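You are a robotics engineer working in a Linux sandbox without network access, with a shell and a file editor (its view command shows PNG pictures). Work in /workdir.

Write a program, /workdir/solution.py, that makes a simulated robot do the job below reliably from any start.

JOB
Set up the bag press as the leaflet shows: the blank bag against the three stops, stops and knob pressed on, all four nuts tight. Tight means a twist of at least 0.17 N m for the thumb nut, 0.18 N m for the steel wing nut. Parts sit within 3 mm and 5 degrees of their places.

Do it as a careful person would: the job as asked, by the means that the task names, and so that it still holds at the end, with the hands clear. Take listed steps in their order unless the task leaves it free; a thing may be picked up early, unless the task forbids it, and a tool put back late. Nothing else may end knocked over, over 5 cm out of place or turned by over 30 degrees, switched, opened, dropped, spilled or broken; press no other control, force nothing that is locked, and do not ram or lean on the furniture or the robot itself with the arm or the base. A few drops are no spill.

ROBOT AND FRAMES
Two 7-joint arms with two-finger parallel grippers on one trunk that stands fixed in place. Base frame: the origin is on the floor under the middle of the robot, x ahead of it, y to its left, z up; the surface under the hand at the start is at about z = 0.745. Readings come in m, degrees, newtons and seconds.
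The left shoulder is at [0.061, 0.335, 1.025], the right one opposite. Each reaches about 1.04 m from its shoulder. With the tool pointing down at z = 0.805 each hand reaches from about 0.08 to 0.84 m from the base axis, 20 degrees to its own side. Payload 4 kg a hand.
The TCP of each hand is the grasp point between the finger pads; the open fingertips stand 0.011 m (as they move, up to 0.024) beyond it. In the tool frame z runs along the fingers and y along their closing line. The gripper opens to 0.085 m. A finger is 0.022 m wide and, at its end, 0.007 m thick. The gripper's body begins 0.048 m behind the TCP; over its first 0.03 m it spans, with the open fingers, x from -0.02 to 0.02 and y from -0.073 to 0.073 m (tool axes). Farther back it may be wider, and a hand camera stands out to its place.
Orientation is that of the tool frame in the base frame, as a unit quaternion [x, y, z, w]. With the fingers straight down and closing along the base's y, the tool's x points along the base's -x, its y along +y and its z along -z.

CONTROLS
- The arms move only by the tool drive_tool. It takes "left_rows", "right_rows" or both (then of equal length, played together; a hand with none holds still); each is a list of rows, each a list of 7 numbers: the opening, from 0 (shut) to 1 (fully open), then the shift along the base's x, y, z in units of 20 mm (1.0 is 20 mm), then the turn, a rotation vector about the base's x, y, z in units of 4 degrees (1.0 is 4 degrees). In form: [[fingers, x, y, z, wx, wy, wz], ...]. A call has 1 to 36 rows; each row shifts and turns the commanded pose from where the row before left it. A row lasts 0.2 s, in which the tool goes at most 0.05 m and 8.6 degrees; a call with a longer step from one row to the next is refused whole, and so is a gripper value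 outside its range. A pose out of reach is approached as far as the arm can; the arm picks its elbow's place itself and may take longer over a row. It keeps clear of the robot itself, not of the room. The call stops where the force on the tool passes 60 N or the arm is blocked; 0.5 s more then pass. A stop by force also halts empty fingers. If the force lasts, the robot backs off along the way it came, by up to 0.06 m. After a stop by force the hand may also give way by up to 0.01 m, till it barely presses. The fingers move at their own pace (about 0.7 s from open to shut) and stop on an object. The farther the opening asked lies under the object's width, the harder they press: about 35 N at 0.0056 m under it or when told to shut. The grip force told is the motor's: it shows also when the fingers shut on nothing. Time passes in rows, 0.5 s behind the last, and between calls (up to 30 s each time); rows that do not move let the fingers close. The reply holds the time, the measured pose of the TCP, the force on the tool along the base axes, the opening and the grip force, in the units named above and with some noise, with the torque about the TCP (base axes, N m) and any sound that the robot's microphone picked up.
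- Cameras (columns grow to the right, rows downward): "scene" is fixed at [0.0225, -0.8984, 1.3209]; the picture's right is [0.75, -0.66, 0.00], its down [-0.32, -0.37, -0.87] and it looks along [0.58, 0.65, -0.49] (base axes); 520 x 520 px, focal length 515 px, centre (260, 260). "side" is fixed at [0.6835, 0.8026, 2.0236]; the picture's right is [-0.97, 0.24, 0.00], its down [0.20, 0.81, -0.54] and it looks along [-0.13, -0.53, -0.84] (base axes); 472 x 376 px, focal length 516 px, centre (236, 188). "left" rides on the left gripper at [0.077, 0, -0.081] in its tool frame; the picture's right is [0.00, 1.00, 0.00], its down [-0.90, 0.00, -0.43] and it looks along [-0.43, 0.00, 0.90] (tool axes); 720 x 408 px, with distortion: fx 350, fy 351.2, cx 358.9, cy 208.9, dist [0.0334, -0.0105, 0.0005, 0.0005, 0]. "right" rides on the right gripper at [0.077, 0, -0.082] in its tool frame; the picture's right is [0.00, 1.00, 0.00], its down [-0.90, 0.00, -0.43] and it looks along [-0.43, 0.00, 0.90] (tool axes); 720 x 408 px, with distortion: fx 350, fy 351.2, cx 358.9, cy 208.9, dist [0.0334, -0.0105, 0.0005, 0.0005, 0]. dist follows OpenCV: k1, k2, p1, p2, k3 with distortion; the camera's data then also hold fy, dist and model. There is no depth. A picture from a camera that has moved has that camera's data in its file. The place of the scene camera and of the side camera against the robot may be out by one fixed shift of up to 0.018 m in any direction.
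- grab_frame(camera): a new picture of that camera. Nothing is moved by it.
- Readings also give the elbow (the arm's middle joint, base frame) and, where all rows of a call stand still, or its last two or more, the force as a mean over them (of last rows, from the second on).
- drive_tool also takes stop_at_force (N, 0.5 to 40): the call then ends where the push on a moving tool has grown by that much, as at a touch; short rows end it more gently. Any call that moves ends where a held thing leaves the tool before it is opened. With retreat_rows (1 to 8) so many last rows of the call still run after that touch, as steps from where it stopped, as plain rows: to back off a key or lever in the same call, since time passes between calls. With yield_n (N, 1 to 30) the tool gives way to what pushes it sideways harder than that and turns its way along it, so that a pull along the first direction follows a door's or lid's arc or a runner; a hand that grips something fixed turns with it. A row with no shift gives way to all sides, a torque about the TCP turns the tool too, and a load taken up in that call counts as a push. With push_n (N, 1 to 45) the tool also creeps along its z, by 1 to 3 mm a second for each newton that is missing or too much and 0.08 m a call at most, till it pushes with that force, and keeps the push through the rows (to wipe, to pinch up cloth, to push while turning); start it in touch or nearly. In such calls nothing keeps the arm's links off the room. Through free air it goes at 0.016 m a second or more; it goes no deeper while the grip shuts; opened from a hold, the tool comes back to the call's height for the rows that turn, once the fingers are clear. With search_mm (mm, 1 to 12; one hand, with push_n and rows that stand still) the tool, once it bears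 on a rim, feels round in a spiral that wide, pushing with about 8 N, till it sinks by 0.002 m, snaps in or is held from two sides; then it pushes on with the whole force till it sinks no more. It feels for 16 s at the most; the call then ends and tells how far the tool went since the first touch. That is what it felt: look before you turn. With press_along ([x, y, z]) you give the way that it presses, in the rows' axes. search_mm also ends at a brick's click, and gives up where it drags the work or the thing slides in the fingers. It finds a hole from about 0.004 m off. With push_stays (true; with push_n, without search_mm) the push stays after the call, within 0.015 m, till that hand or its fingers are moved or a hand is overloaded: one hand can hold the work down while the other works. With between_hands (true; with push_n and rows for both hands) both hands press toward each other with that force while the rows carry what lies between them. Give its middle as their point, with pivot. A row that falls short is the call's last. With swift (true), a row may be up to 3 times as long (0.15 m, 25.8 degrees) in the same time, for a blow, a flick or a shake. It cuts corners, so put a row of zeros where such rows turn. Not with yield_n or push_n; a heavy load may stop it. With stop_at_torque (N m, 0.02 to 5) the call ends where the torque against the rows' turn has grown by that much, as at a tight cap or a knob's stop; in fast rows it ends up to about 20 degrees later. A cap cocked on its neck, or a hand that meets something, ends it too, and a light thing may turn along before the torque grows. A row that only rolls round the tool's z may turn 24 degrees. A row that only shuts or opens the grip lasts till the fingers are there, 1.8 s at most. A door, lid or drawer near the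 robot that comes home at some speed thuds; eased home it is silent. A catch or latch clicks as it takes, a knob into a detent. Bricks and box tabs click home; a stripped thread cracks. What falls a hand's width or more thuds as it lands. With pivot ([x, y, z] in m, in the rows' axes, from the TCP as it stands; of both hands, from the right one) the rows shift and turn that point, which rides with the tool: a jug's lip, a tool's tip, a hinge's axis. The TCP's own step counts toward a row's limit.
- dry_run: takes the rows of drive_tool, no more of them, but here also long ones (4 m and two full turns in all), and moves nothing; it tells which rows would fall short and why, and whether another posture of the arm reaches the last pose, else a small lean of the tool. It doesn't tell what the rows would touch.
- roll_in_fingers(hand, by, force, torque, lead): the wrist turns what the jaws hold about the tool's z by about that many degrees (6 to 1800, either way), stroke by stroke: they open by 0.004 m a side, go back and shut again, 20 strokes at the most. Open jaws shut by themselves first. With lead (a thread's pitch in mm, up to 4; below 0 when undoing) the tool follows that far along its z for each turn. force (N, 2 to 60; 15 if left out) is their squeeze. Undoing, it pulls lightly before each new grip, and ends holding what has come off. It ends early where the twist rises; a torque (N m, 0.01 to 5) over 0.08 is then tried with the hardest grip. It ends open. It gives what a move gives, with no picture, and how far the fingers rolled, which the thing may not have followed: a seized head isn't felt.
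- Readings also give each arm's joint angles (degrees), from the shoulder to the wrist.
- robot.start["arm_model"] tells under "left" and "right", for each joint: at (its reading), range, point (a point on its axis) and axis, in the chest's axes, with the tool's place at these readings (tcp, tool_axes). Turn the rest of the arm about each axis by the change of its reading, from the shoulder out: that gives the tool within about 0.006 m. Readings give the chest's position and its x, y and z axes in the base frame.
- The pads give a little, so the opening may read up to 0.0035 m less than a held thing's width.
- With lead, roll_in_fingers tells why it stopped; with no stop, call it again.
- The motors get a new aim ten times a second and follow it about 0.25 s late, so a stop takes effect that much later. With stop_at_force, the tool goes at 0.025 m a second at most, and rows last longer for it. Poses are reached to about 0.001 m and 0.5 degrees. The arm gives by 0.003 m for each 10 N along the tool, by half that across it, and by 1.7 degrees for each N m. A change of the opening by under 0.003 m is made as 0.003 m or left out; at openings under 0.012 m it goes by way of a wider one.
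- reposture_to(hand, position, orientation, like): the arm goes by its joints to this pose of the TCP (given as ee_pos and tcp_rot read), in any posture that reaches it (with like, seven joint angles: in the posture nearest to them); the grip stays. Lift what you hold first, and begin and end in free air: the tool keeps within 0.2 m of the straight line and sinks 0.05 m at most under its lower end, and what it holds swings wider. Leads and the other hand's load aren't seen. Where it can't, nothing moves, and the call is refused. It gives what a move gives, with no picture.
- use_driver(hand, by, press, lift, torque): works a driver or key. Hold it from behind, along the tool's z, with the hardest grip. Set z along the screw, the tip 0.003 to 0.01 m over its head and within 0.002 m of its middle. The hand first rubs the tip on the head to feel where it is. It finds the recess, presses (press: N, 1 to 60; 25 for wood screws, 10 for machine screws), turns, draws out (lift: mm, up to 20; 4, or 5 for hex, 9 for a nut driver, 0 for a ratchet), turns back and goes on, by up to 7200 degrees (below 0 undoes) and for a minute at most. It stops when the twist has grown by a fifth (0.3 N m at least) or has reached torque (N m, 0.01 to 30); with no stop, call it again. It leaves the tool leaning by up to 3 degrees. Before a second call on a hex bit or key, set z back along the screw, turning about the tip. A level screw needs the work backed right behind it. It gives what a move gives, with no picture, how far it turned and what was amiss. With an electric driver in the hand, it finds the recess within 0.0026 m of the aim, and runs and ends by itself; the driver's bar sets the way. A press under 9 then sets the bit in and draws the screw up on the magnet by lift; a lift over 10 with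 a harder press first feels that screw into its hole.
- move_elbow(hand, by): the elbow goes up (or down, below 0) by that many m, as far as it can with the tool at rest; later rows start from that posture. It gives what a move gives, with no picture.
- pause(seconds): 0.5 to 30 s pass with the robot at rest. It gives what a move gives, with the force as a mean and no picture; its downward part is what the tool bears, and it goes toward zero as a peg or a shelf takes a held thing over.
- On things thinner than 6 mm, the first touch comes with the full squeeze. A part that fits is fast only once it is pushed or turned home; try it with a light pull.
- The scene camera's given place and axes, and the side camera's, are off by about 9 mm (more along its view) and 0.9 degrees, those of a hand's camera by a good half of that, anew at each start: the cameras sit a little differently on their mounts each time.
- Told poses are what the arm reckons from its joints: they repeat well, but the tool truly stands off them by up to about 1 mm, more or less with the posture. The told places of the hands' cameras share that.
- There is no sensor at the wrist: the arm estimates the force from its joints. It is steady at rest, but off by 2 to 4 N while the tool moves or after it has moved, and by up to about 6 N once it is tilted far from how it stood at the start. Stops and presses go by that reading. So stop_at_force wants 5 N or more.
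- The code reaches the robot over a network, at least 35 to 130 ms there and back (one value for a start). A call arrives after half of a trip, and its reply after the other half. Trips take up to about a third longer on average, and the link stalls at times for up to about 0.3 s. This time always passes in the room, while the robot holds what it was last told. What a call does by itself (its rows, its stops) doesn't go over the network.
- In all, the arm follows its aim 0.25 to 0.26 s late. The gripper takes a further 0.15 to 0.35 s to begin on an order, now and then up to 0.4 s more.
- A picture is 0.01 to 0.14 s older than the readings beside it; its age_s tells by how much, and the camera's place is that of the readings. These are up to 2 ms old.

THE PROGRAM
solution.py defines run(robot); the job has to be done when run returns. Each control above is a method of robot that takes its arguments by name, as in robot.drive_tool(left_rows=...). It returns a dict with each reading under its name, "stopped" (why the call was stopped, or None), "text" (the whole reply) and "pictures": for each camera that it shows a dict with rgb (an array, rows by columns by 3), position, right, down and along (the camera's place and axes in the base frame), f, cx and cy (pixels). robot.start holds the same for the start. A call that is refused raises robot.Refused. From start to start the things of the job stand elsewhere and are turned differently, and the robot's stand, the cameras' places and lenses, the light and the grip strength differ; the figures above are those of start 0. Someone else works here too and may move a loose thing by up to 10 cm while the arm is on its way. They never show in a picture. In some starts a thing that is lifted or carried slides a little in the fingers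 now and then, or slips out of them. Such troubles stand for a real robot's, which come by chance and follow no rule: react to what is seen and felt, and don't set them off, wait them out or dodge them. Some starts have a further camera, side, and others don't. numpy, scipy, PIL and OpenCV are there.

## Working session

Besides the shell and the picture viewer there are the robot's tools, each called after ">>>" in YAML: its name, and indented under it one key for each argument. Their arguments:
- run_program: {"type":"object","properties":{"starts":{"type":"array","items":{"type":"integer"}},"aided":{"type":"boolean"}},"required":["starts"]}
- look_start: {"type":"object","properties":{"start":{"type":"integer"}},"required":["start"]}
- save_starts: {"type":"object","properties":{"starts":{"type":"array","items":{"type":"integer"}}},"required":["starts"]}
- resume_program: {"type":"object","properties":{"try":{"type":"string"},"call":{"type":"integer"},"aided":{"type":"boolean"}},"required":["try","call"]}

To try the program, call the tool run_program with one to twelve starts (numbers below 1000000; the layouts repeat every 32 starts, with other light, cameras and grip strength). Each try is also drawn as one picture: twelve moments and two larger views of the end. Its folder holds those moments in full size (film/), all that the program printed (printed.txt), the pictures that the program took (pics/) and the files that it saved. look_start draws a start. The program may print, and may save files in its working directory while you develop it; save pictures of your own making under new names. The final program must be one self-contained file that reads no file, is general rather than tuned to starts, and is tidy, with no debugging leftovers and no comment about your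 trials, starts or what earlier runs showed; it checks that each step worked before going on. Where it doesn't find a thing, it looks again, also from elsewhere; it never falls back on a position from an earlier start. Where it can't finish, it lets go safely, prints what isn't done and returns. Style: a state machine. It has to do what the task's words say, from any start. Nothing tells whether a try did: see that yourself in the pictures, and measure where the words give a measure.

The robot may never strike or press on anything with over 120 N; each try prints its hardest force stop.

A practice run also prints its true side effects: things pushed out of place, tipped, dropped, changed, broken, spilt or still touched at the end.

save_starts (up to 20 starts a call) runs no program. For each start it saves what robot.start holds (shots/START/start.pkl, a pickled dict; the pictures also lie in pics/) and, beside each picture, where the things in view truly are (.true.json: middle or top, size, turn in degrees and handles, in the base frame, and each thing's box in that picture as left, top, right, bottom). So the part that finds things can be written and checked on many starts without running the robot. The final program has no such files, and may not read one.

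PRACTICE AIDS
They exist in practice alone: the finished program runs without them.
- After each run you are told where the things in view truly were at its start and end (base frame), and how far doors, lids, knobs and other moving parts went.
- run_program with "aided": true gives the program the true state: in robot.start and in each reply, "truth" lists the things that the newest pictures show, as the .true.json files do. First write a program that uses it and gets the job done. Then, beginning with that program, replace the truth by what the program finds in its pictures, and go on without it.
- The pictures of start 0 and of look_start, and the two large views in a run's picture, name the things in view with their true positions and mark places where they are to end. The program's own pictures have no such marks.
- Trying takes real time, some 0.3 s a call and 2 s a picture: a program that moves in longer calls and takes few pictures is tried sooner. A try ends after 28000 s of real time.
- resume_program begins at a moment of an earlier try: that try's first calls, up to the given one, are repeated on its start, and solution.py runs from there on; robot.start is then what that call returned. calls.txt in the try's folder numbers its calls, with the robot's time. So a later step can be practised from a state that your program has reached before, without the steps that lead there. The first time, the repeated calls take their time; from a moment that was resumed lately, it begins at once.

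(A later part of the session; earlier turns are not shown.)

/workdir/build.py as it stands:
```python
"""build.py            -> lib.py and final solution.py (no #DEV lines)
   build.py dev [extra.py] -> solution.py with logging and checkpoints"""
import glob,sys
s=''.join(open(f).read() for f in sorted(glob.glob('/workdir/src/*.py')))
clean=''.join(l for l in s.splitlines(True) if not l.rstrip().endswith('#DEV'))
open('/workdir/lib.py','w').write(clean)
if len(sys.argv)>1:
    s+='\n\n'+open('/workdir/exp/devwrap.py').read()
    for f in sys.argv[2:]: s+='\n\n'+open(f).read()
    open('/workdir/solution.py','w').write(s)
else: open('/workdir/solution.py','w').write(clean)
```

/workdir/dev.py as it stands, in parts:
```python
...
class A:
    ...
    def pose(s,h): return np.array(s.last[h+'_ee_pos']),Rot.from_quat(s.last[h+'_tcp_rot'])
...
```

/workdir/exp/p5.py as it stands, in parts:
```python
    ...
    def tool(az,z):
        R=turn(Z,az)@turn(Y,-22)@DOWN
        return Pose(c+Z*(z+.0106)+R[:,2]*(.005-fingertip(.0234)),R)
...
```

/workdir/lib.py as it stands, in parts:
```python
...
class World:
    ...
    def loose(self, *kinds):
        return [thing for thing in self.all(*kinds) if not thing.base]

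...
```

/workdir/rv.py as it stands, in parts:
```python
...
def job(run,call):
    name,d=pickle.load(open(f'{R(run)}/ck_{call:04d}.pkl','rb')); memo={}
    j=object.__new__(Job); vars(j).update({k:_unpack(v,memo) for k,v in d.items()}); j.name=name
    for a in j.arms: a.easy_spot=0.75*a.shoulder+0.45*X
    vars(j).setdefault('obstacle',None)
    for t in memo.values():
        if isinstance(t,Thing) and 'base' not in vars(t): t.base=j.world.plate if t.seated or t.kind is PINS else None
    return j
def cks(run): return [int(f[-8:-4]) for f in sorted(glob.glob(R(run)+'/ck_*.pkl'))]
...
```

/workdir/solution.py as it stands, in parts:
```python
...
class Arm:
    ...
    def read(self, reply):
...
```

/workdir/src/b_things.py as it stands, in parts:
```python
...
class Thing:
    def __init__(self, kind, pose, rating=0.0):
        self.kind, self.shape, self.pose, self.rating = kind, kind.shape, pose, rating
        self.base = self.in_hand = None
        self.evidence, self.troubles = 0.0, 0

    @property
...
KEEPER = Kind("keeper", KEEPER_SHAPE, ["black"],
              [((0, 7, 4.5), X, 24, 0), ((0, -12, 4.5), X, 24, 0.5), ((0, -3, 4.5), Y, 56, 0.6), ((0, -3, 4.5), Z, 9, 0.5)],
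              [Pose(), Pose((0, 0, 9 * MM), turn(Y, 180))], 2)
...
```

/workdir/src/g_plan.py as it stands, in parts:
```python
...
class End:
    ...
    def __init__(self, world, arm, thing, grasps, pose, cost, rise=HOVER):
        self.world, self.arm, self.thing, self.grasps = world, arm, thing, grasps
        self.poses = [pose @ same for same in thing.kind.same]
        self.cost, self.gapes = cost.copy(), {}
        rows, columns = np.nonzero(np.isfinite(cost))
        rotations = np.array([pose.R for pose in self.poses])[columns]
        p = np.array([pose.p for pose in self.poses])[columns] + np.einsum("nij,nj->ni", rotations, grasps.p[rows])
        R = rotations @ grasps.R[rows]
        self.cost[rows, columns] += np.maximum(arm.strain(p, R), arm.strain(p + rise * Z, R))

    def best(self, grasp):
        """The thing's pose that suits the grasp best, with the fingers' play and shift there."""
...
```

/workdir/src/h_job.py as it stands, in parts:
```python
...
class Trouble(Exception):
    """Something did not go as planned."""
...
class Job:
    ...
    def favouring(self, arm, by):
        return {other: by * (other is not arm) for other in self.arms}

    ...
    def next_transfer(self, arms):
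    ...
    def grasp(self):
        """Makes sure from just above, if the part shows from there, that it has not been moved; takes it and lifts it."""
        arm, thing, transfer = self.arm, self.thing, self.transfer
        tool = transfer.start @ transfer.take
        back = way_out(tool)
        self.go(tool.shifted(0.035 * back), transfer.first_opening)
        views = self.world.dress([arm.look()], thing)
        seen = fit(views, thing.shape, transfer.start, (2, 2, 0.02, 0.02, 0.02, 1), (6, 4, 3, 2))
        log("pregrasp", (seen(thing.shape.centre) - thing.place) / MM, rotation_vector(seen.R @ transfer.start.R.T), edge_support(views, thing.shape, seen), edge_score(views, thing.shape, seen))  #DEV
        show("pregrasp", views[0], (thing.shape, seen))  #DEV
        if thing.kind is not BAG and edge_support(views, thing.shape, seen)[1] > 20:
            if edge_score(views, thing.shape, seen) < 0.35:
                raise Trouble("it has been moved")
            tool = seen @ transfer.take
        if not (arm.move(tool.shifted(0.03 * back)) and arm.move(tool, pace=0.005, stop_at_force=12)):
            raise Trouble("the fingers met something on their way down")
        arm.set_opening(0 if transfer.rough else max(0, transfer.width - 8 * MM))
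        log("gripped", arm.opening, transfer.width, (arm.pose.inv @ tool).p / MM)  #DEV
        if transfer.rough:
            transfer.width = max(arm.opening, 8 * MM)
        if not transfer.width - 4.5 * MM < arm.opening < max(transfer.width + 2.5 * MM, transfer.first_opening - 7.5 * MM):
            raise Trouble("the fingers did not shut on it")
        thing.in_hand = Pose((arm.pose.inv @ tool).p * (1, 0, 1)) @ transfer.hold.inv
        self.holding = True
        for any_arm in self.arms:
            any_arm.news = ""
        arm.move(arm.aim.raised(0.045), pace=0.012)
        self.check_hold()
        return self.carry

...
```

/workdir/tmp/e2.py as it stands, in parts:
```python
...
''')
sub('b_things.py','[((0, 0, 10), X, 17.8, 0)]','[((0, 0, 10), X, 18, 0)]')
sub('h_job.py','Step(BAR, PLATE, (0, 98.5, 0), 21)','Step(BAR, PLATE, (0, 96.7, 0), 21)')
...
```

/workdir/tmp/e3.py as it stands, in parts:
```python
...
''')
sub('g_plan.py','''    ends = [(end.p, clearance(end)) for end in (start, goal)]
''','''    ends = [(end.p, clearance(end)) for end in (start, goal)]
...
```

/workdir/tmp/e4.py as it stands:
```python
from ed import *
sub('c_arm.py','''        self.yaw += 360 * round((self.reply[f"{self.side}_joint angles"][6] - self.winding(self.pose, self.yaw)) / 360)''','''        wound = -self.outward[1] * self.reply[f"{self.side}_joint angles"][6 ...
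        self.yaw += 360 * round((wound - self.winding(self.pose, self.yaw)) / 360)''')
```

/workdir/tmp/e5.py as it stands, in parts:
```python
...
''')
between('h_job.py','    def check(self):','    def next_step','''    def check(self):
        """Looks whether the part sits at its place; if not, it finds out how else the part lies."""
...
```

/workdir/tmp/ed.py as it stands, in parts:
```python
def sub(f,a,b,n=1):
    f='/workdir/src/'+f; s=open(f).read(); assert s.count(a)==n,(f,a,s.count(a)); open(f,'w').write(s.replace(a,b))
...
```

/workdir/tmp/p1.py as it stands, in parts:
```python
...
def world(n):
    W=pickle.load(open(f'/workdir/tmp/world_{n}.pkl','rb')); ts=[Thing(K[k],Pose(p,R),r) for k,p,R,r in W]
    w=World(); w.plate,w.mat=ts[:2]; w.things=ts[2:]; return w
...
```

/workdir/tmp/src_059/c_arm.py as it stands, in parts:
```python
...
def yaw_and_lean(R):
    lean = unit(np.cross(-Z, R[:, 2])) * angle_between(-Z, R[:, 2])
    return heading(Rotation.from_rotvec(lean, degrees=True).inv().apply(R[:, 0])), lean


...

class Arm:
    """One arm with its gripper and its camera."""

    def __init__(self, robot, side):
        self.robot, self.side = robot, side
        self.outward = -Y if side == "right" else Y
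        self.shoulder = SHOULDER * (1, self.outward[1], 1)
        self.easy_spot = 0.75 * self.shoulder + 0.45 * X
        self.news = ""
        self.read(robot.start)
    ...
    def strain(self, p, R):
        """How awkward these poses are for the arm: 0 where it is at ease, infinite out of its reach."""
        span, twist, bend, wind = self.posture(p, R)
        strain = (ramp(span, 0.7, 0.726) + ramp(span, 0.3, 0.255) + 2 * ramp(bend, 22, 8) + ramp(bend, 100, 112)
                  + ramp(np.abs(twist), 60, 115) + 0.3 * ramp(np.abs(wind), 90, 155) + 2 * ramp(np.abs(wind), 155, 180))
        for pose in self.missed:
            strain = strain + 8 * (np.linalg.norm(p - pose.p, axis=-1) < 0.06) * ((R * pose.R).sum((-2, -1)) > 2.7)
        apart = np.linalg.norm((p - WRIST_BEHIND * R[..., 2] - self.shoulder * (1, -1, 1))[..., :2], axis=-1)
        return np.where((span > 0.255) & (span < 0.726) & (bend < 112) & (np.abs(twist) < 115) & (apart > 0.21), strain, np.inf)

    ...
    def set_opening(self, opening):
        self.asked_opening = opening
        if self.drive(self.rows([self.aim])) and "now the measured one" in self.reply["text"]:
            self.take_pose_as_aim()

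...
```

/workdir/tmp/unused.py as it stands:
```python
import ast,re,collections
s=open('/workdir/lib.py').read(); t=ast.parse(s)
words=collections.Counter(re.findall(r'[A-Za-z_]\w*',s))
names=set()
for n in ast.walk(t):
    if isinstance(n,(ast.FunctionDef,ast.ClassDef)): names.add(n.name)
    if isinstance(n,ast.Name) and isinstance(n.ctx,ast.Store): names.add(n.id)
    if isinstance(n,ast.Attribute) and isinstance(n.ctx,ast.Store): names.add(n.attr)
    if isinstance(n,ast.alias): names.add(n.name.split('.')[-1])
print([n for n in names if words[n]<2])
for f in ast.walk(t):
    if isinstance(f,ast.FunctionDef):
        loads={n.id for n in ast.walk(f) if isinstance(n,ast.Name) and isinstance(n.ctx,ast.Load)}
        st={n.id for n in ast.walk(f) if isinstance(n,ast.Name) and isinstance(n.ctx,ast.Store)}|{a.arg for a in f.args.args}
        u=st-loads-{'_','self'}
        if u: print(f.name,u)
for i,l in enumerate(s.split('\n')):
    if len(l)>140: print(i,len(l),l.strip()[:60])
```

```bash
cd /workdir && cp -r src tmp/src_061 && cat tmp/ed.py && cat > tmp/e1.py <<'EOF'
from ed import *
sub('c_arm.py', '''class Arm:
''', '''def resemble(p, R, pose, reach):
    """Which of these poses lie within the reach of that one, turned from it by less than about 30 degrees."""
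    return (np.linalg.norm(p - pose.p, axis=-1) < reach) & ((R * pose.R).sum((-2, -1)) > 2.7)


class Arm:
''')
sub('c_arm.py', '''        for pose in self.missed:
            strain = strain + 8 * (np.linalg.norm(p - pose.p, axis=-1) < 0.06) * ((R * pose.R).sum((-2, -1)) > 2.7)
''', '''        strain = strain + 8 * sum(resemble(p, R, pose, 0.06) for pose in self.missed)
''')
sub('b_things.py', '''        self.evidence, self.troubles = 0.0, 0
''', '''        self.evidence, self.troubles, self.blocked_grasps = 0.0, 0, []
''')
sub('g_plan.py', '''        self.cost[rows, columns] += np.maximum(arm.strain(p, R), arm.strain(p + rise * Z, R))
''', '''        self.cost[rows, columns] += np.maximum(arm.strain(p, R), arm.strain(p + rise * Z, R))
        self.cost[rows, columns] += 3 * sum(resemble(p, R, tool, 0.015) for tool in thing.blocked_grasps)
''')
sub('h_job.py', '''stop_at_force=12)):
            raise Trouble("the fingers met something on their way down")
        arm.set_opening(0 if''', '''stop_at_force=12)):
            thing.blocked_grasps.append(tool)
            raise Trouble("the fingers met something on their way down")
        arm.set_opening(0 if''')
EOF
cd tmp && python3 e1.py && cd .. && python3 build.py && cat > tmp/q1.py <<'EOF'
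from rv import *
import time
run='061_start400'
print([c for c in cks(run) if 300<c<345])
j=job(run,[c for c in cks(run) if 320<c<340][0])
for t in j.world.things+[j.world.plate,j.world.mat]: t.blocked_grasps=[]
k=j.world.loose(KEEPER)[0]; j.thing=k
for i in range(6):
    t0=time.time(); tr=j.next_transfer(j.favouring(j.arms[1],2)); tool=tr.start@tr.take
    print(tr.arm.side,tr.final,tr.rough,round(tr.cost,1),tr.width,tool.p,yaw_and_lean(tool.R),round(time.time()-t0,1))
    k.blocked_grasps.append(tool)
a=j.arms[0]; a.missed=[tool,tool]; print(a.strain(tool.p,tool.R), a.strain(np.array([tool.p]*2),np.array([tool.R]*2))); a.missed=[]; print(a.strain(tool.p,tool.R))
EOF
./py tmp/q1.py; python3 tmp/unused.py
```

```text
def sub(f,a,b,n=1):
    f='/workdir/src/'+f; s=open(f).read(); assert s.count(a)==n,(f,a,s.count(a)); open(f,'w').write(s.replace(a,b))
def between(f,a,b,new):
    f='/workdir/src/'+f; s=open(f).read(); assert s.count(a)==1,(f,a,s.count(a)); i=s.index(a); j=s.index(b,i+1) if b else len(s); open(f,'w').write(s[:i]+new+s[j:])
[302, 313, 315, 322, 326, 338]
right False True 2.5 0.023639421889153057 [ 0.67 -0.22  0.78] (45.0, array([-0.,  0.,  0.])) 10.4
right False True 2.5 0.023639421889153057 [ 0.67 -0.22  0.78] (45.0, array([-0.,  0.,  0.])) 10.3
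right False True 2.5 0.023639421889153057 [ 0.67 -0.22  0.78] (45.0, array([-0.,  0.,  0.])) 9.6
right False True 2.5 0.023639421889153057 [ 0.67 -0.22  0.78] (45.0, array([-0.,  0.,  0.])) 9.8
right False True 2.5 0.023639421889153057 [ 0.67 -0.22  0.78] (45.0, array([-0.,  0.,  0.])) 9.7
right False True 2.5 0.023639421889153057 [ 0.67 -0.22  0.78] (45.0, array([-0.,  0.,  0.])) 9.7
inf [inf inf]
inf
['__call__', 'numpy', '__matmul__', '__getitem__']
```

```bash
cd /workdir && sed -i 's/320<c<340/330<c<340/' tmp/q1.py && ./py tmp/q1.py
```

```text
[302, 313, 315, 322, 326, 338]
right True False 3.0 0.024 [ 0.66 -0.22  0.78] (-135.1068532137824, array([-7.06,  7.08,  0.  ])) 0.8
right True False 3.4 0.024 [ 0.67 -0.21  0.78] (-135.1068532137824, array([-3.53,  3.54,  0.  ])) 0.3
right True False 3.4 0.024 [ 0.66 -0.22  0.78] (44.89314678621761, array([-7.06,  7.08,  0.  ])) 0.2
right True False 3.7 0.024 [ 0.68 -0.21  0.78] (44.89314678621761, array([-7.06,  7.08,  0.  ])) 0.2
right True False 6.0 0.024 [ 0.66 -0.22  0.78] (-135.1068532137824, array([-7.06,  7.08,  0.  ])) 0.7
right True False 6.4 0.024 [ 0.67 -0.21  0.78] (-135.1068532137824, array([-3.53,  3.54,  0.  ])) 0.7
inf [inf inf]
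inf
```

```bash
cd /workdir && python3 build.py && wc -l solution.py && grep -n "DEV\|log(\|log_\|show(\|open(\|pickle\|json\|conf" solution.py | head; sed -n 1,60p solution.py; python3 -c "import ast;ast.parse(open('solution.py').read())" && cp solution.py tmp/final_062.py
```

```text
2700 solution.py
211:    image = np.log(image.astype(np.float32) + 20)
1060:            inner, outer = (np.log(view.sample(view.project(ring)).mean(2) + 20) for ring in rings)
1360:            return (thing.rating + 0.3 * np.log((thing.evidence + 1) / most) + 0.08 * (resting is thing.kind.restings[0])
"""Sets up the bag press as its leaflet shows.

The program is a state machine.  Every state does one thing, checks the outcome
in the hand cameras' pictures or by touch, and names the state that follows.
Lengths are in metres and angles in degrees, unless a name says otherwise.
"""
import contextlib
import copy
import dataclasses
import functools
import itertools
import time

import cv2
import numpy as np
from scipy import fft, sparse
from scipy.sparse.csgraph import connected_components, dijkstra
from scipy.sparse.linalg import spsolve
from scipy.spatial import ConvexHull
from scipy.spatial.distance import cdist
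from scipy.spatial.transform import Rotation

MM = 1e-3
X, Y, Z = np.eye(3)
MAT_THICKNESS, PLATE_THICKNESS = 9 * MM, 18 * MM
BENCH_LEVEL = 0.745
MAT_LEVEL = BENCH_LEVEL + MAT_THICKNESS
PLATE_LEVEL = MAT_LEVEL + PLATE_THICKNESS


# ---------------------------------------------------------------- poses

def unit(v):
    return v / np.maximum(np.linalg.norm(v, axis=-1, keepdims=True), 1e-12)


def turn(axis, degrees):
    return Rotation.from_rotvec(np.radians(degrees) * np.asarray(axis, float)).as_matrix()


def rotation_vector(matrix):
    return Rotation.from_matrix(matrix).as_rotvec(degrees=True)


def wrap(degrees, period=360.0):
    return (degrees + period / 2) % period - period / 2


def heading(v):
    return float(np.degrees(np.arctan2(v[1], v[0])))


def angle_between(a, b):
    return float(np.degrees(np.arccos(np.clip(unit(a) @ unit(b), -1, 1))))


def ramp(value, low, high):
    return np.clip((value - low) / (high - low), 0, 1)
```

>>> run_program:
  starts: [385,386,387,388,389,390,391]

```text
start 385: the program ran to its end; ended at 1704 s after 902 calls; force stops 0; side effects: none; picture: runs/062_start385/film.png
truly, at the start (base frame, m): screen rest middle [0.581, -0.224, 0.765], turned 52.0 degrees; screen rest middle [0.517, -0.297, 0.765], turned -156.0 degrees; hinge block middle [0.593, -0.342, 0.764], turned 168.0 degrees; hinge block middle [0.689, -0.479, 0.764], turned -59.0 degrees; hinge bar middle [0.638, 0.282, 0.776], turned -90.0 degrees; hinge keeper middle [0.363, -0.392, 0.758], turned 164.0 degrees; hinge keeper middle [0.604, -0.463, 0.758], turned -15.0 degrees; flat paper bag middle [0.704, 0.29, 0.815], turned -90.0 degrees; small printing screen middle [0.497, 0.367, 0.768], turned -80.0 degrees; clamp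 jaw middle [0.529, -0.382, 0.759], turned -90.0 degrees; clamp jaw middle [0.529, -0.444, 0.759], turned -90.0 degrees; small squeegee middle [0.697, -0.34, 0.789], turned -90.0 degrees; register stop middle [0.41, -0.28, 0.763], turned -33.0 degrees; register stop middle [0.4, -0.322, 0.763], turned 0.0 degrees; register stop middle [0.433, -0.339, 0.763], turned 166.0 degrees; thumb nut middle [0.511, -0.221, 0.762], turned -115.0 degrees
truly, at the end (base frame, m): screen rest middle [0.451, 0.054, 0.783], turned -90.0 degrees; screen rest middle [0.451, -0.112, 0.783], turned -90.0 degrees; hinge block middle [0.665, 0.089, 0.782], turned -90.0 degrees; hinge block middle [0.665, -0.147, 0.782], turned -87.0 degrees; hinge bar middle [0.639, -0.03, 0.794], turned -90.0 degrees; hinge keeper middle [0.665, -0.147, 0.797], turned -91.0 degrees; hinge keeper middle [0.665, 0.089, 0.797], turned -90.0 degrees; flat paper bag middle [0.544, -0.048, 0.773], turned -90.0 degrees; small printing screen middle [0.546, -0.029, 0.789], turned -90.0 degrees; clamp jaw middle [0.643, 0.026, 0.795], turned -90.0 degrees; clamp jaw middle [0.643, -0.085, 0.795], turned -91.0 degrees; small squeegee middle [0.408, -0.028, 0.807], turned -90.0 degrees; register stop middle [0.547, 0.106, 0.781], turned -120.0 degrees; register stop middle [0.478, 0.093, 0.781], turned 78.0 degrees; register stop middle [0.478, -0.151, 0.781], turned 78.0 degrees; thumb nut middle [0.668, 0.089, 0.81], turned -15.0 degrees
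The bag press is set up.

start 386: the program ran to its end; ended at 2152 s after 1028 calls; force stops 0; side effects: none; picture: runs/062_start386/film.png
truly, at the start (base frame, m): screen rest middle [0.568, -0.281, 0.765], turned -35.0 degrees; screen rest middle [0.425, -0.579, 0.761], turned -24.0 degrees; hinge block middle [0.652, -0.365, 0.764], turned -107.0 degrees; hinge block middle [0.794, -0.375, 0.764], turned 22.0 degrees; hinge bar middle [0.688, 0.232, 0.776], turned -90.0 degrees; hinge keeper middle [0.644, -0.536, 0.758], turned 36.0 degrees; hinge keeper middle [0.646, -0.415, 0.758], turned -80.0 degrees; flat paper bag middle [0.754, 0.24, 0.815], turned -90.0 degrees; small printing screen middle [0.521, 0.247, 0.768], turned -125.0 degrees; clamp jaw middle [0.579, -0.432, 0.759], turned -90.0 degrees; clamp jaw middle [0.579, -0.494, 0.759], turned -90.0 degrees; small squeegee middle [0.728, -0.457, 0.787], turned -87.0 degrees; register stop middle [0.478, -0.316, 0.763], turned -87.0 degrees; register stop middle [0.42, -0.351, 0.763], turned 31.0 degrees; register stop middle [0.484, -0.402, 0.763], turned -149.0 degrees; thumb nut middle [0.517, -0.295, 0.762], turned -90.0 degrees
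truly, at the end (base frame, m): screen rest middle [0.5, 0.003, 0.783], turned -90.0 degrees; screen rest middle [0.5, -0.163, 0.783], turned -90.0 degrees; hinge block middle [0.714, -0.199, 0.782], turned -89.0 degrees; hinge block middle [0.715, 0.037, 0.782], turned -91.0 degrees; hinge bar middle [0.689, -0.081, 0.794], turned -90.0 degrees; hinge keeper middle [0.714, -0.199, 0.797], turned -90.0 degrees; hinge keeper middle [0.715, 0.038, 0.797], turned -90.0 degrees; flat paper bag middle [0.593, -0.099, 0.773], turned -90.0 degrees; small printing screen middle [0.595, -0.081, 0.789], turned -91.0 degrees; clamp jaw middle [0.692, -0.137, 0.795], turned -89.0 degrees; clamp jaw middle [0.693, -0.027, 0.795], turned -90.0 degrees; small squeegee middle [0.457, -0.078, 0.807], turned 90.0 degrees; register stop middle [0.597, 0.055, 0.781], turned 10.0 degrees; register stop middle [0.528, 0.042, 0.781], turned 143.0 degrees; register stop middle [0.527, -0.202, 0.781], turned -67.0 degrees; thumb nut middle [0.718, 0.037, 0.81], turned -11.0 degrees
hinge block: it slipped out of the fingers
hinge block: it has been moved
jaw: it slipped out of the fingers
jaw: the hinge bar is not where it was seen
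jaw: it slipped out of the fingers
The bag press is set up.

start 387: the program ran to its end; ended at 2198 s after 975 calls; force stops 0; side effects: none; picture: runs/062_start387/film.png
truly, at the start (base frame, m): screen rest middle [0.366, -0.261, 0.765], turned -177.0 degrees; screen rest middle [0.528, -0.316, 0.765], turned -90.0 degrees; hinge block middle [0.679, -0.454, 0.764], turned -5.0 degrees; hinge block middle [0.607, -0.276, 0.764], turned 66.0 degrees; hinge bar middle [0.638, 0.282, 0.776], turned -90.0 degrees; hinge keeper middle [0.595, -0.475, 0.758], turned -16.0 degrees; hinge keeper middle [0.62, -0.215, 0.758], turned 117.0 degrees; flat paper bag middle [0.704, 0.29, 0.815], turned -90.0 degrees; small printing screen middle [0.495, 0.282, 0.768], turned -90.0 degrees; clamp jaw middle [0.529, -0.382, 0.759], turned -90.0 degrees; clamp jaw middle [0.529, -0.444, 0.759], turned -90.0 degrees; small squeegee middle [0.778, -0.329, 0.787], turned 16.0 degrees; register stop middle [0.41, -0.245, 0.763], turned -90.0 degrees; register stop middle [0.41, -0.307, 0.763], turned -90.0 degrees; register stop middle [0.373, -0.327, 0.763], turned 64.0 degrees; thumb nut middle [0.45, -0.237, 0.762], turned 94.0 degrees
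truly, at the end (base frame, m): screen rest middle [0.451, 0.054, 0.783], turned -90.0 degrees; screen rest middle [0.451, -0.113, 0.783], turned -90.0 degrees; hinge block middle [0.666, 0.088, 0.782], turned -92.0 degrees; hinge bar middle [0.639, -0.032, 0.794], turned -90.0 degrees; hinge keeper middle [0.665, -0.149, 0.797], turned -89.0 degrees; hinge keeper middle [0.666, 0.088, 0.797], turned -90.0 degrees; flat paper bag middle [0.545, -0.049, 0.773], turned -90.0 degrees; small printing screen middle [0.546, -0.032, 0.789], turned -90.0 degrees; clamp jaw middle [0.644, 0.024, 0.795], turned -90.0 degrees; clamp jaw middle [0.643, -0.086, 0.795], turned -91.0 degrees; small squeegee middle [0.409, -0.031, 0.807], turned 90.0 degrees; register stop middle [0.548, 0.105, 0.781], turned 45.0 degrees; register stop middle [0.478, 0.092, 0.781], turned -180.0 degrees; register stop middle [0.478, -0.152, 0.781], turned 49.0 degrees; thumb nut middle [0.669, 0.088, 0.81], turned 29.0 degrees; thumb nut middle [0.668, -0.148, 0.811], turned 46.0 degrees
The bag press is set up.

start 388: the program ran to its end; ended at 1945 s after 1024 calls; force stops 1, the hardest at 60 N; side effects: none; picture: runs/062_start388/film.png
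truly, at the start (base frame, m): screen rest middle [0.662, -0.425, 0.765], turned 3.0 degrees; screen rest middle [0.26, -0.208, 0.765], turned 101.0 degrees; hinge block middle [0.578, -0.267, 0.764], turned -112.0 degrees; hinge block middle [0.51, -0.357, 0.764], turned -90.0 degrees; hinge bar middle [0.704, 0.254, 0.776], turned 78.0 degrees; hinge keeper middle [0.573, -0.532, 0.758], turned 25.0 degrees; hinge keeper middle [0.5, -0.441, 0.758], turned -48.0 degrees; flat paper bag middle [0.604, 0.24, 0.815], turned -90.0 degrees; small printing screen middle [0.363, 0.268, 0.768], turned -99.0 degrees; clamp jaw middle [0.429, -0.432, 0.759], turned -90.0 degrees; clamp jaw middle [0.429, -0.494, 0.759], turned -90.0 degrees; small squeegee middle [0.597, -0.39, 0.789], turned -90.0 degrees; register stop middle [0.308, -0.278, 0.763], turned 39.0 degrees; register stop middle [0.31, -0.357, 0.763], turned -90.0 degrees; register stop middle [0.241, -0.404, 0.754], turned 87.0 degrees; thumb nut middle [0.352, -0.309, 0.762], turned -34.0 degrees
truly, at the end (base frame, m): screen rest middle [0.35, -0.163, 0.783], turned -89.0 degrees; screen rest middle [0.35, 0.003, 0.783], turned -90.0 degrees; hinge block middle [0.565, 0.038, 0.782], turned -90.0 degrees; hinge block middle [0.564, -0.199, 0.782], turned -87.0 degrees; hinge bar middle [0.539, -0.081, 0.794], turned -90.0 degrees; hinge keeper middle [0.565, -0.198, 0.797], turned -90.0 degrees; hinge keeper middle [0.565, 0.037, 0.797], turned -90.0 degrees; flat paper bag middle [0.444, -0.099, 0.773], turned -90.0 degrees; small printing screen middle [0.446, -0.082, 0.789], turned -90.0 degrees; clamp jaw middle [0.543, -0.027, 0.795], turned -90.0 degrees; clamp jaw middle [0.543, -0.137,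 0.795], turned -90.0 degrees; small squeegee middle [0.308, -0.082, 0.807], turned 90.0 degrees; register stop middle [0.377, -0.202, 0.781], turned 27.0 degrees; register stop middle [0.447, 0.055, 0.781], turned -77.0 degrees; register stop middle [0.378, 0.042, 0.781], turned 99.0 degrees; thumb nut middle [0.568, 0.037, 0.81], turned 106.0 degrees
stop: it has been moved
stop: it slipped out of the fingers
screen: it does not sit at its place
squeegee: it meets something on its way in
squeegee: it meets something on its way in
The bag press is set up.

start 389: the program ran to its end; ended at 1650 s after 886 calls; force stops 2, the hardest at 60 N; side effects: none; picture: runs/062_start389/film.png
truly, at the start (base frame, m): screen rest middle [0.67, -0.286, 0.765], turned 33.0 degrees; screen rest middle [0.756, -0.418, 0.765], turned 72.0 degrees; hinge block middle [0.584, -0.549, 0.764], turned 161.0 degrees; hinge block middle [0.61, -0.357, 0.764], turned -90.0 degrees; hinge bar middle [0.638, 0.232, 0.776], turned -90.0 degrees; hinge keeper middle [0.68, -0.537, 0.758], turned 43.0 degrees; hinge keeper middle [0.47, -0.49, 0.758], turned 1.0 degrees; flat paper bag middle [0.704, 0.24, 0.815], turned -90.0 degrees; small printing screen middle [0.447, 0.316, 0.768], turned 90.0 degrees; clamp jaw middle [0.529, -0.432, 0.759], turned -90.0 degrees; clamp jaw middle [0.529, -0.494, 0.759], turned -90.0 degrees; small squeegee middle [0.697, -0.39, 0.789], turned -90.0 degrees; register stop middle [0.379, -0.291, 0.763], turned -22.0 degrees; register stop middle [0.379, -0.376, 0.763], turned -124.0 degrees; register stop middle [0.395, -0.415, 0.763], turned 171.0 degrees; thumb nut middle [0.443, -0.31, 0.762], turned -43.0 degrees
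truly, at the end (base frame, m): screen rest middle [0.452, 0.004, 0.783], turned -90.0 degrees; screen rest middle [0.452, -0.162, 0.783], turned -90.0 degrees; hinge block middle [0.666, -0.198, 0.782], turned -90.0 degrees; hinge block middle [0.667, 0.039, 0.782], turned -90.0 degrees; hinge bar middle [0.64, -0.08, 0.794], turned -90.0 degrees; hinge keeper middle [0.666, -0.198, 0.797], turned -89.0 degrees; hinge keeper middle [0.666, 0.038, 0.797], turned -91.0 degrees; flat paper bag middle [0.545, -0.099, 0.773], turned -90.0 degrees; small printing screen middle [0.547, -0.08, 0.789], turned -90.0 degrees; clamp jaw middle [0.644, -0.025, 0.795], turned -91.0 degrees; clamp jaw middle [0.643, -0.134, 0.795], turned -91.0 degrees; small squeegee middle [0.41, -0.078, 0.807], turned 90.0 degrees; register stop middle [0.548, 0.056, 0.781], turned 84.0 degrees; register stop middle [0.479, 0.043, 0.781], turned -1.0 degrees; register stop middle [0.479, -0.201, 0.781], turned -99.0 degrees; thumb nut middle [0.669, -0.198, 0.811], turned 75.0 degrees
The bag press is set up.

start 390: the program ran to its end; ended at 2031 s after 975 calls; force stops 0; side effects: none; picture: runs/062_start390/film.png
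truly, at the start (base frame, m): screen rest middle [0.528, -0.338, 0.765], turned 169.0 degrees; screen rest middle [0.351, -0.281, 0.762], turned -2.0 degrees; hinge block middle [0.527, -0.264, 0.764], turned -167.0 degrees; hinge block middle [0.775, -0.339, 0.764], turned 76.0 degrees; hinge bar middle [0.638, 0.282, 0.776], turned -90.0 degrees; hinge keeper middle [0.757, -0.399, 0.758], turned -44.0 degrees; hinge keeper middle [0.518, -0.491, 0.758], turned 108.0 degrees; flat paper bag middle [0.704, 0.29, 0.815], turned -90.0 degrees; small printing screen middle [0.477, 0.346, 0.768], turned -10.0 degrees; clamp jaw middle [0.529, -0.382, 0.759], turned -90.0 degrees; clamp jaw middle [0.529, -0.444, 0.759], turned -90.0 degrees; small squeegee middle [0.626, -0.322, 0.787], turned -4.0 degrees; register stop middle [0.367, -0.218, 0.763], turned 163.0 degrees; register stop middle [0.43, -0.265, 0.763], turned 22.0 degrees; register stop middle [0.427, -0.351, 0.763], turned 135.0 degrees; thumb nut middle [0.467, -0.245, 0.762], turned -90.0 degrees
truly, at the end (base frame, m): screen rest middle [0.45, 0.054, 0.783], turned -89.0 degrees; screen rest middle [0.45, -0.112, 0.783], turned -90.0 degrees; hinge block middle [0.665, 0.089, 0.782], turned -90.0 degrees; hinge block middle [0.666, -0.147, 0.782], turned -89.0 degrees; hinge bar middle [0.639, -0.027, 0.794], turned -90.0 degrees; hinge keeper middle [0.665, 0.09, 0.797], turned -90.0 degrees; hinge keeper middle [0.666, -0.147, 0.797], turned -90.0 degrees; flat paper bag middle [0.544, -0.048, 0.773], turned -90.0 degrees; small printing screen middle [0.546, -0.027, 0.789], turned -90.0 degrees; clamp jaw middle [0.643, 0.028, 0.795], turned -91.0 degrees; clamp jaw middle [0.643, -0.082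, 0.795], turned -91.0 degrees; small squeegee middle [0.409, -0.028, 0.807], turned 90.0 degrees; register stop middle [0.547, 0.106, 0.781], turned -143.0 degrees; register stop middle [0.478, -0.151, 0.781], turned -24.0 degrees; register stop middle [0.478, 0.093, 0.781], turned -171.0 degrees; thumb nut middle [0.668, 0.089, 0.81], turned 13.0 degrees
stop: it slipped out of the fingers
hinge block: it slipped out of the fingers
The bag press is set up.

start 391: the program ran to its end; ended at 1807 s after 913 calls; force stops 0; side effects: none; picture: runs/062_start391/film.png
truly, at the start (base frame, m): screen rest middle [0.632, -0.196, 0.765], turned 56.0 degrees; screen rest middle [0.519, -0.473, 0.761], turned -15.0 degrees; hinge block middle [0.77, -0.299, 0.764], turned 112.0 degrees; hinge block middle [0.633, -0.456, 0.763], turned -178.0 degrees; hinge bar middle [0.638, 0.332, 0.776], turned -90.0 degrees; hinge keeper middle [0.351, -0.385, 0.755], turned -3.0 degrees; hinge keeper middle [0.524, -0.266, 0.758], turned 172.0 degrees; flat paper bag middle [0.704, 0.34, 0.815], turned -90.0 degrees; small printing screen middle [0.466, 0.352, 0.768], turned -98.0 degrees; clamp jaw middle [0.529, -0.332, 0.759], turned -90.0 degrees; clamp jaw middle [0.529, -0.394, 0.759], turned -90.0 degrees; small squeegee middle [0.697, -0.29, 0.789], turned -90.0 degrees; register stop middle [0.377, -0.196, 0.763], turned 54.0 degrees; register stop middle [0.409, -0.278, 0.763], turned 41.0 degrees; register stop middle [0.37, -0.316, 0.763], turned 135.0 degrees; thumb nut middle [0.427, -0.212, 0.762], turned 109.0 degrees
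truly, at the end (base frame, m): screen rest middle [0.451, -0.063, 0.783], turned -90.0 degrees; screen rest middle [0.451, 0.103, 0.783], turned -90.0 degrees; hinge block middle [0.666, 0.138, 0.782], turned -91.0 degrees; hinge block middle [0.665, -0.099, 0.782], turned -88.0 degrees; hinge bar middle [0.64, 0.02, 0.794], turned -90.0 degrees; hinge keeper middle [0.665, -0.098, 0.797], turned -92.0 degrees; hinge keeper middle [0.665, 0.138, 0.797], turned -90.0 degrees; flat paper bag middle [0.545, 0.001, 0.773], turned -90.0 degrees; small printing screen middle [0.546, 0.02, 0.789], turned -90.0 degrees; clamp jaw middle [0.644, 0.075, 0.795], turned -90.0 degrees; clamp jaw middle [0.644, -0.034, 0.795], turned -90.0 degrees; small squeegee middle [0.408, 0.019, 0.807], turned -90.0 degrees; register stop middle [0.547, 0.155, 0.781], turned -37.0 degrees; register stop middle [0.478, 0.142, 0.781], turned -47.0 degrees; register stop middle [0.478, -0.102, 0.781], turned -131.0 degrees; thumb nut middle [0.668, -0.098, 0.81], turned 168.0 degrees
rest: the plate is not where it was seen
The bag press is set up.
```

```bash
cd /workdir && cat tmp/ends.py && ./py tmp/ends.py 062 && for s in 385 386 387 388 389 390 391; do echo "$s $(ls runs/062_start$s) snaps: $(grep -c snap runs/062_start$s/calls.txt)"; done
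```

```text
import sys,glob,cv2,numpy as np,os
ims=[]
for d in sorted(glob.glob(f'runs/{sys.argv[1]}_start*')):
    fs=sorted(f for f in glob.glob(d+'/pics/*.png')+glob.glob(d+'/pics/*.jpg') if 'left' in f or 'right' in f)
    fs.sort(key=lambda f:int(os.path.basename(f).split('_')[0]))
    im=cv2.imread(fs[-2])[:, 60:660]; im=np.ascontiguousarray(im); cv2.putText(im,d[-8:],(5,20),0,0.7,(255,0,255),2); ims.append(im)
while len(ims)%3: ims.append(ims[0]*0)
cv2.imwrite('tmp/a.png',np.vstack([np.hstack(ims[i:i+3]) for i in range(0,len(ims),3)]))
385 calls.txt
film
film.png
pics
printed.txt
solution.py snaps: 0
386 calls.txt
film
film.png
pics
printed.txt
solution.py snaps: 0
387 calls.txt
film
film.png
pics
printed.txt
solution.py snaps: 0
388 calls.txt
film
film.png
pics
printed.txt
solution.py snaps: 0
389 calls.txt
film
film.png
pics
printed.txt
solution.py snaps: 0
390 calls.txt
film
film.png
pics
printed.txt
solution.py snaps: 0
391 calls.txt
film
film.png
pics
printed.txt
solution.py snaps: 0
```

View /workdir/tmp/a.png

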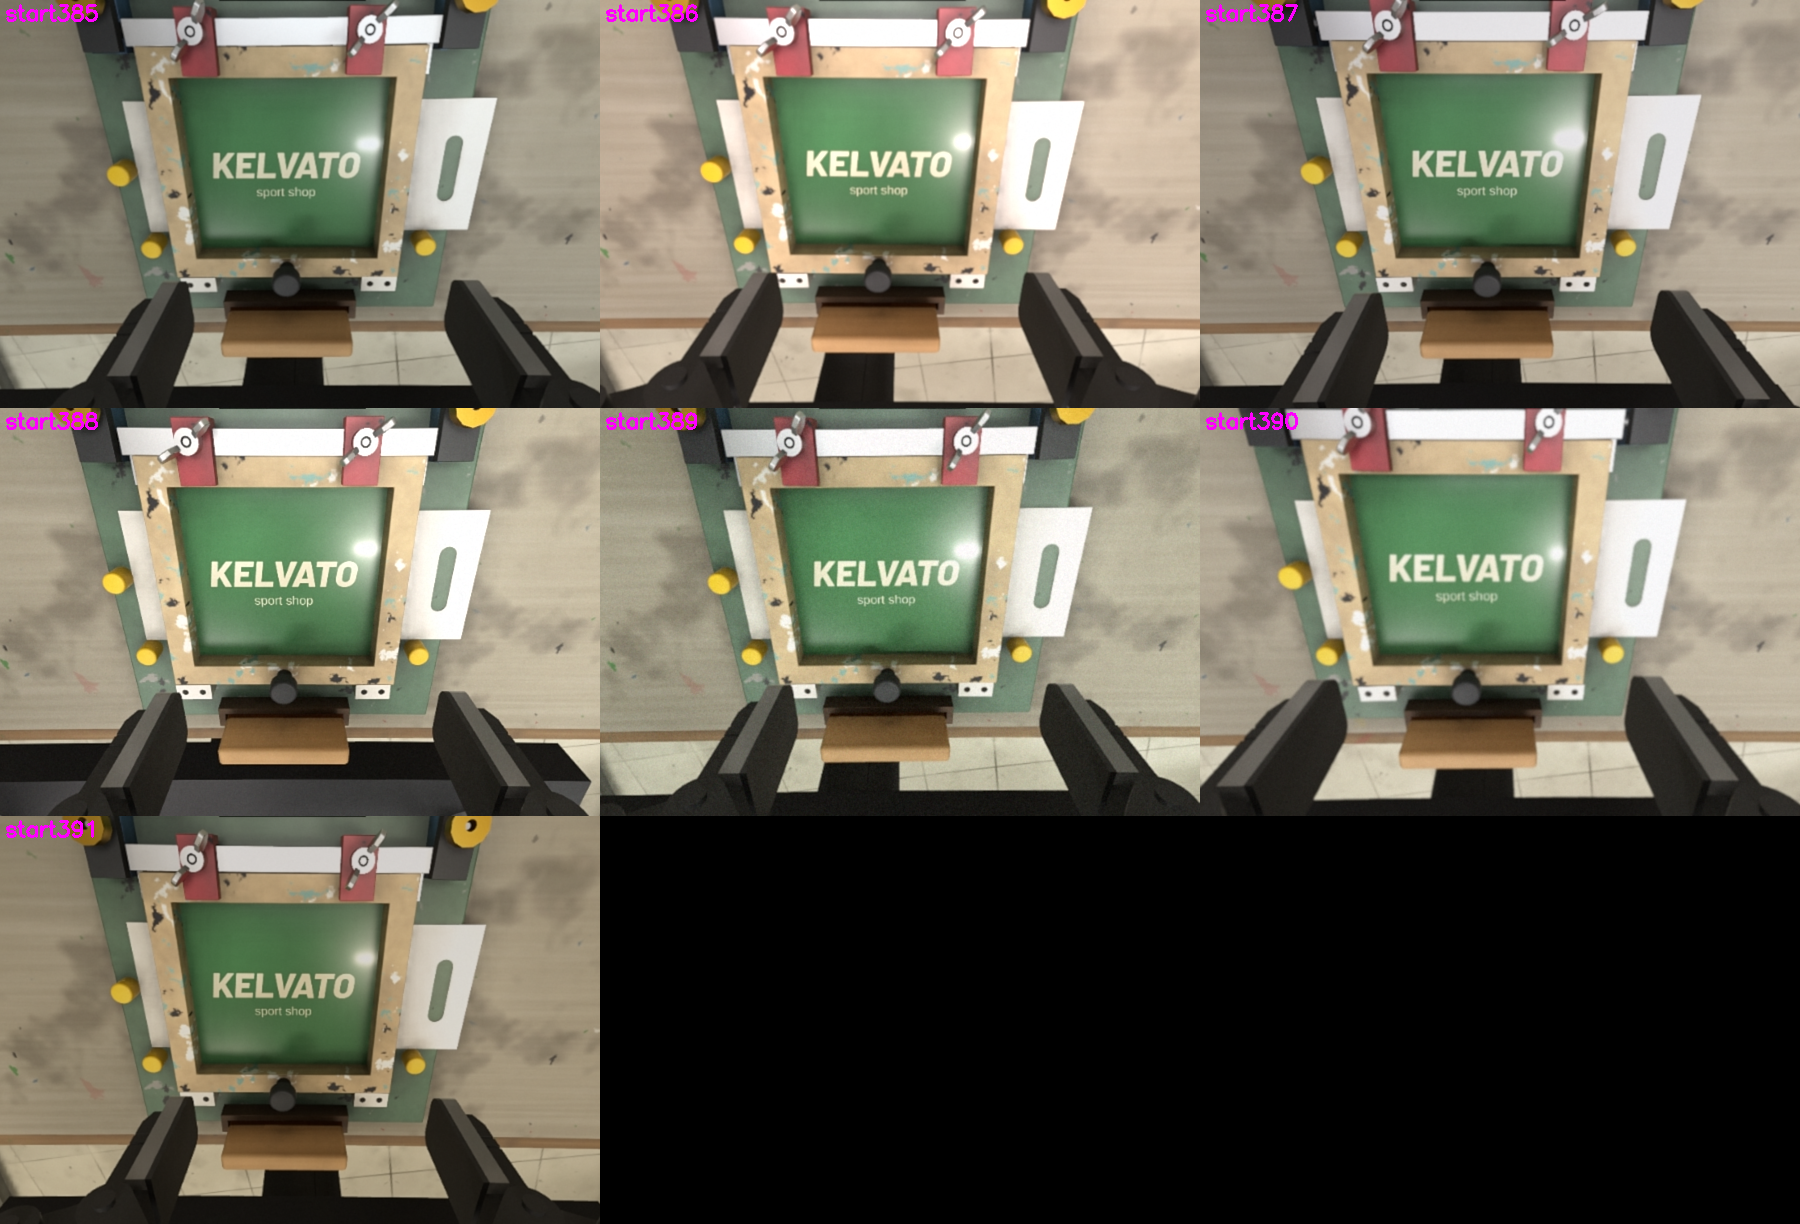

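```bash
cd /workdir && head -5 runs/062_start389/calls.txt; for s in 388 389; do echo == $s; grep -v "drive_tool$\|grab_frame$\|move_elbow$\|reposture_to$" runs/062_start$s/calls.txt | head -20; ls runs/062_start$s/film; done; cat runs/062_start389/printed.txt
```

```text
1 7.9 s reposture_to
2 8.3 s grab_frame
3 16.0 s reposture_to
4 16.3 s grab_frame
5 20.7 s drive_tool
== 388
00_0s.png
01_45s.png
02_72s.png
03_239s.png
04_353s.png
05_502s.png
06_625s.png
07_855s.png
08_1176s.png
09_1532s.png
10_1699s.png
11_1945s.png
== 389
00_0s.png
01_41s.png
02_128s.png
03_188s.png
04_266s.png
05_374s.png
06_590s.png
07_810s.png
08_1002s.png
09_1174s.png
10_1444s.png
11_1650s.png
The bag press is set up.
```

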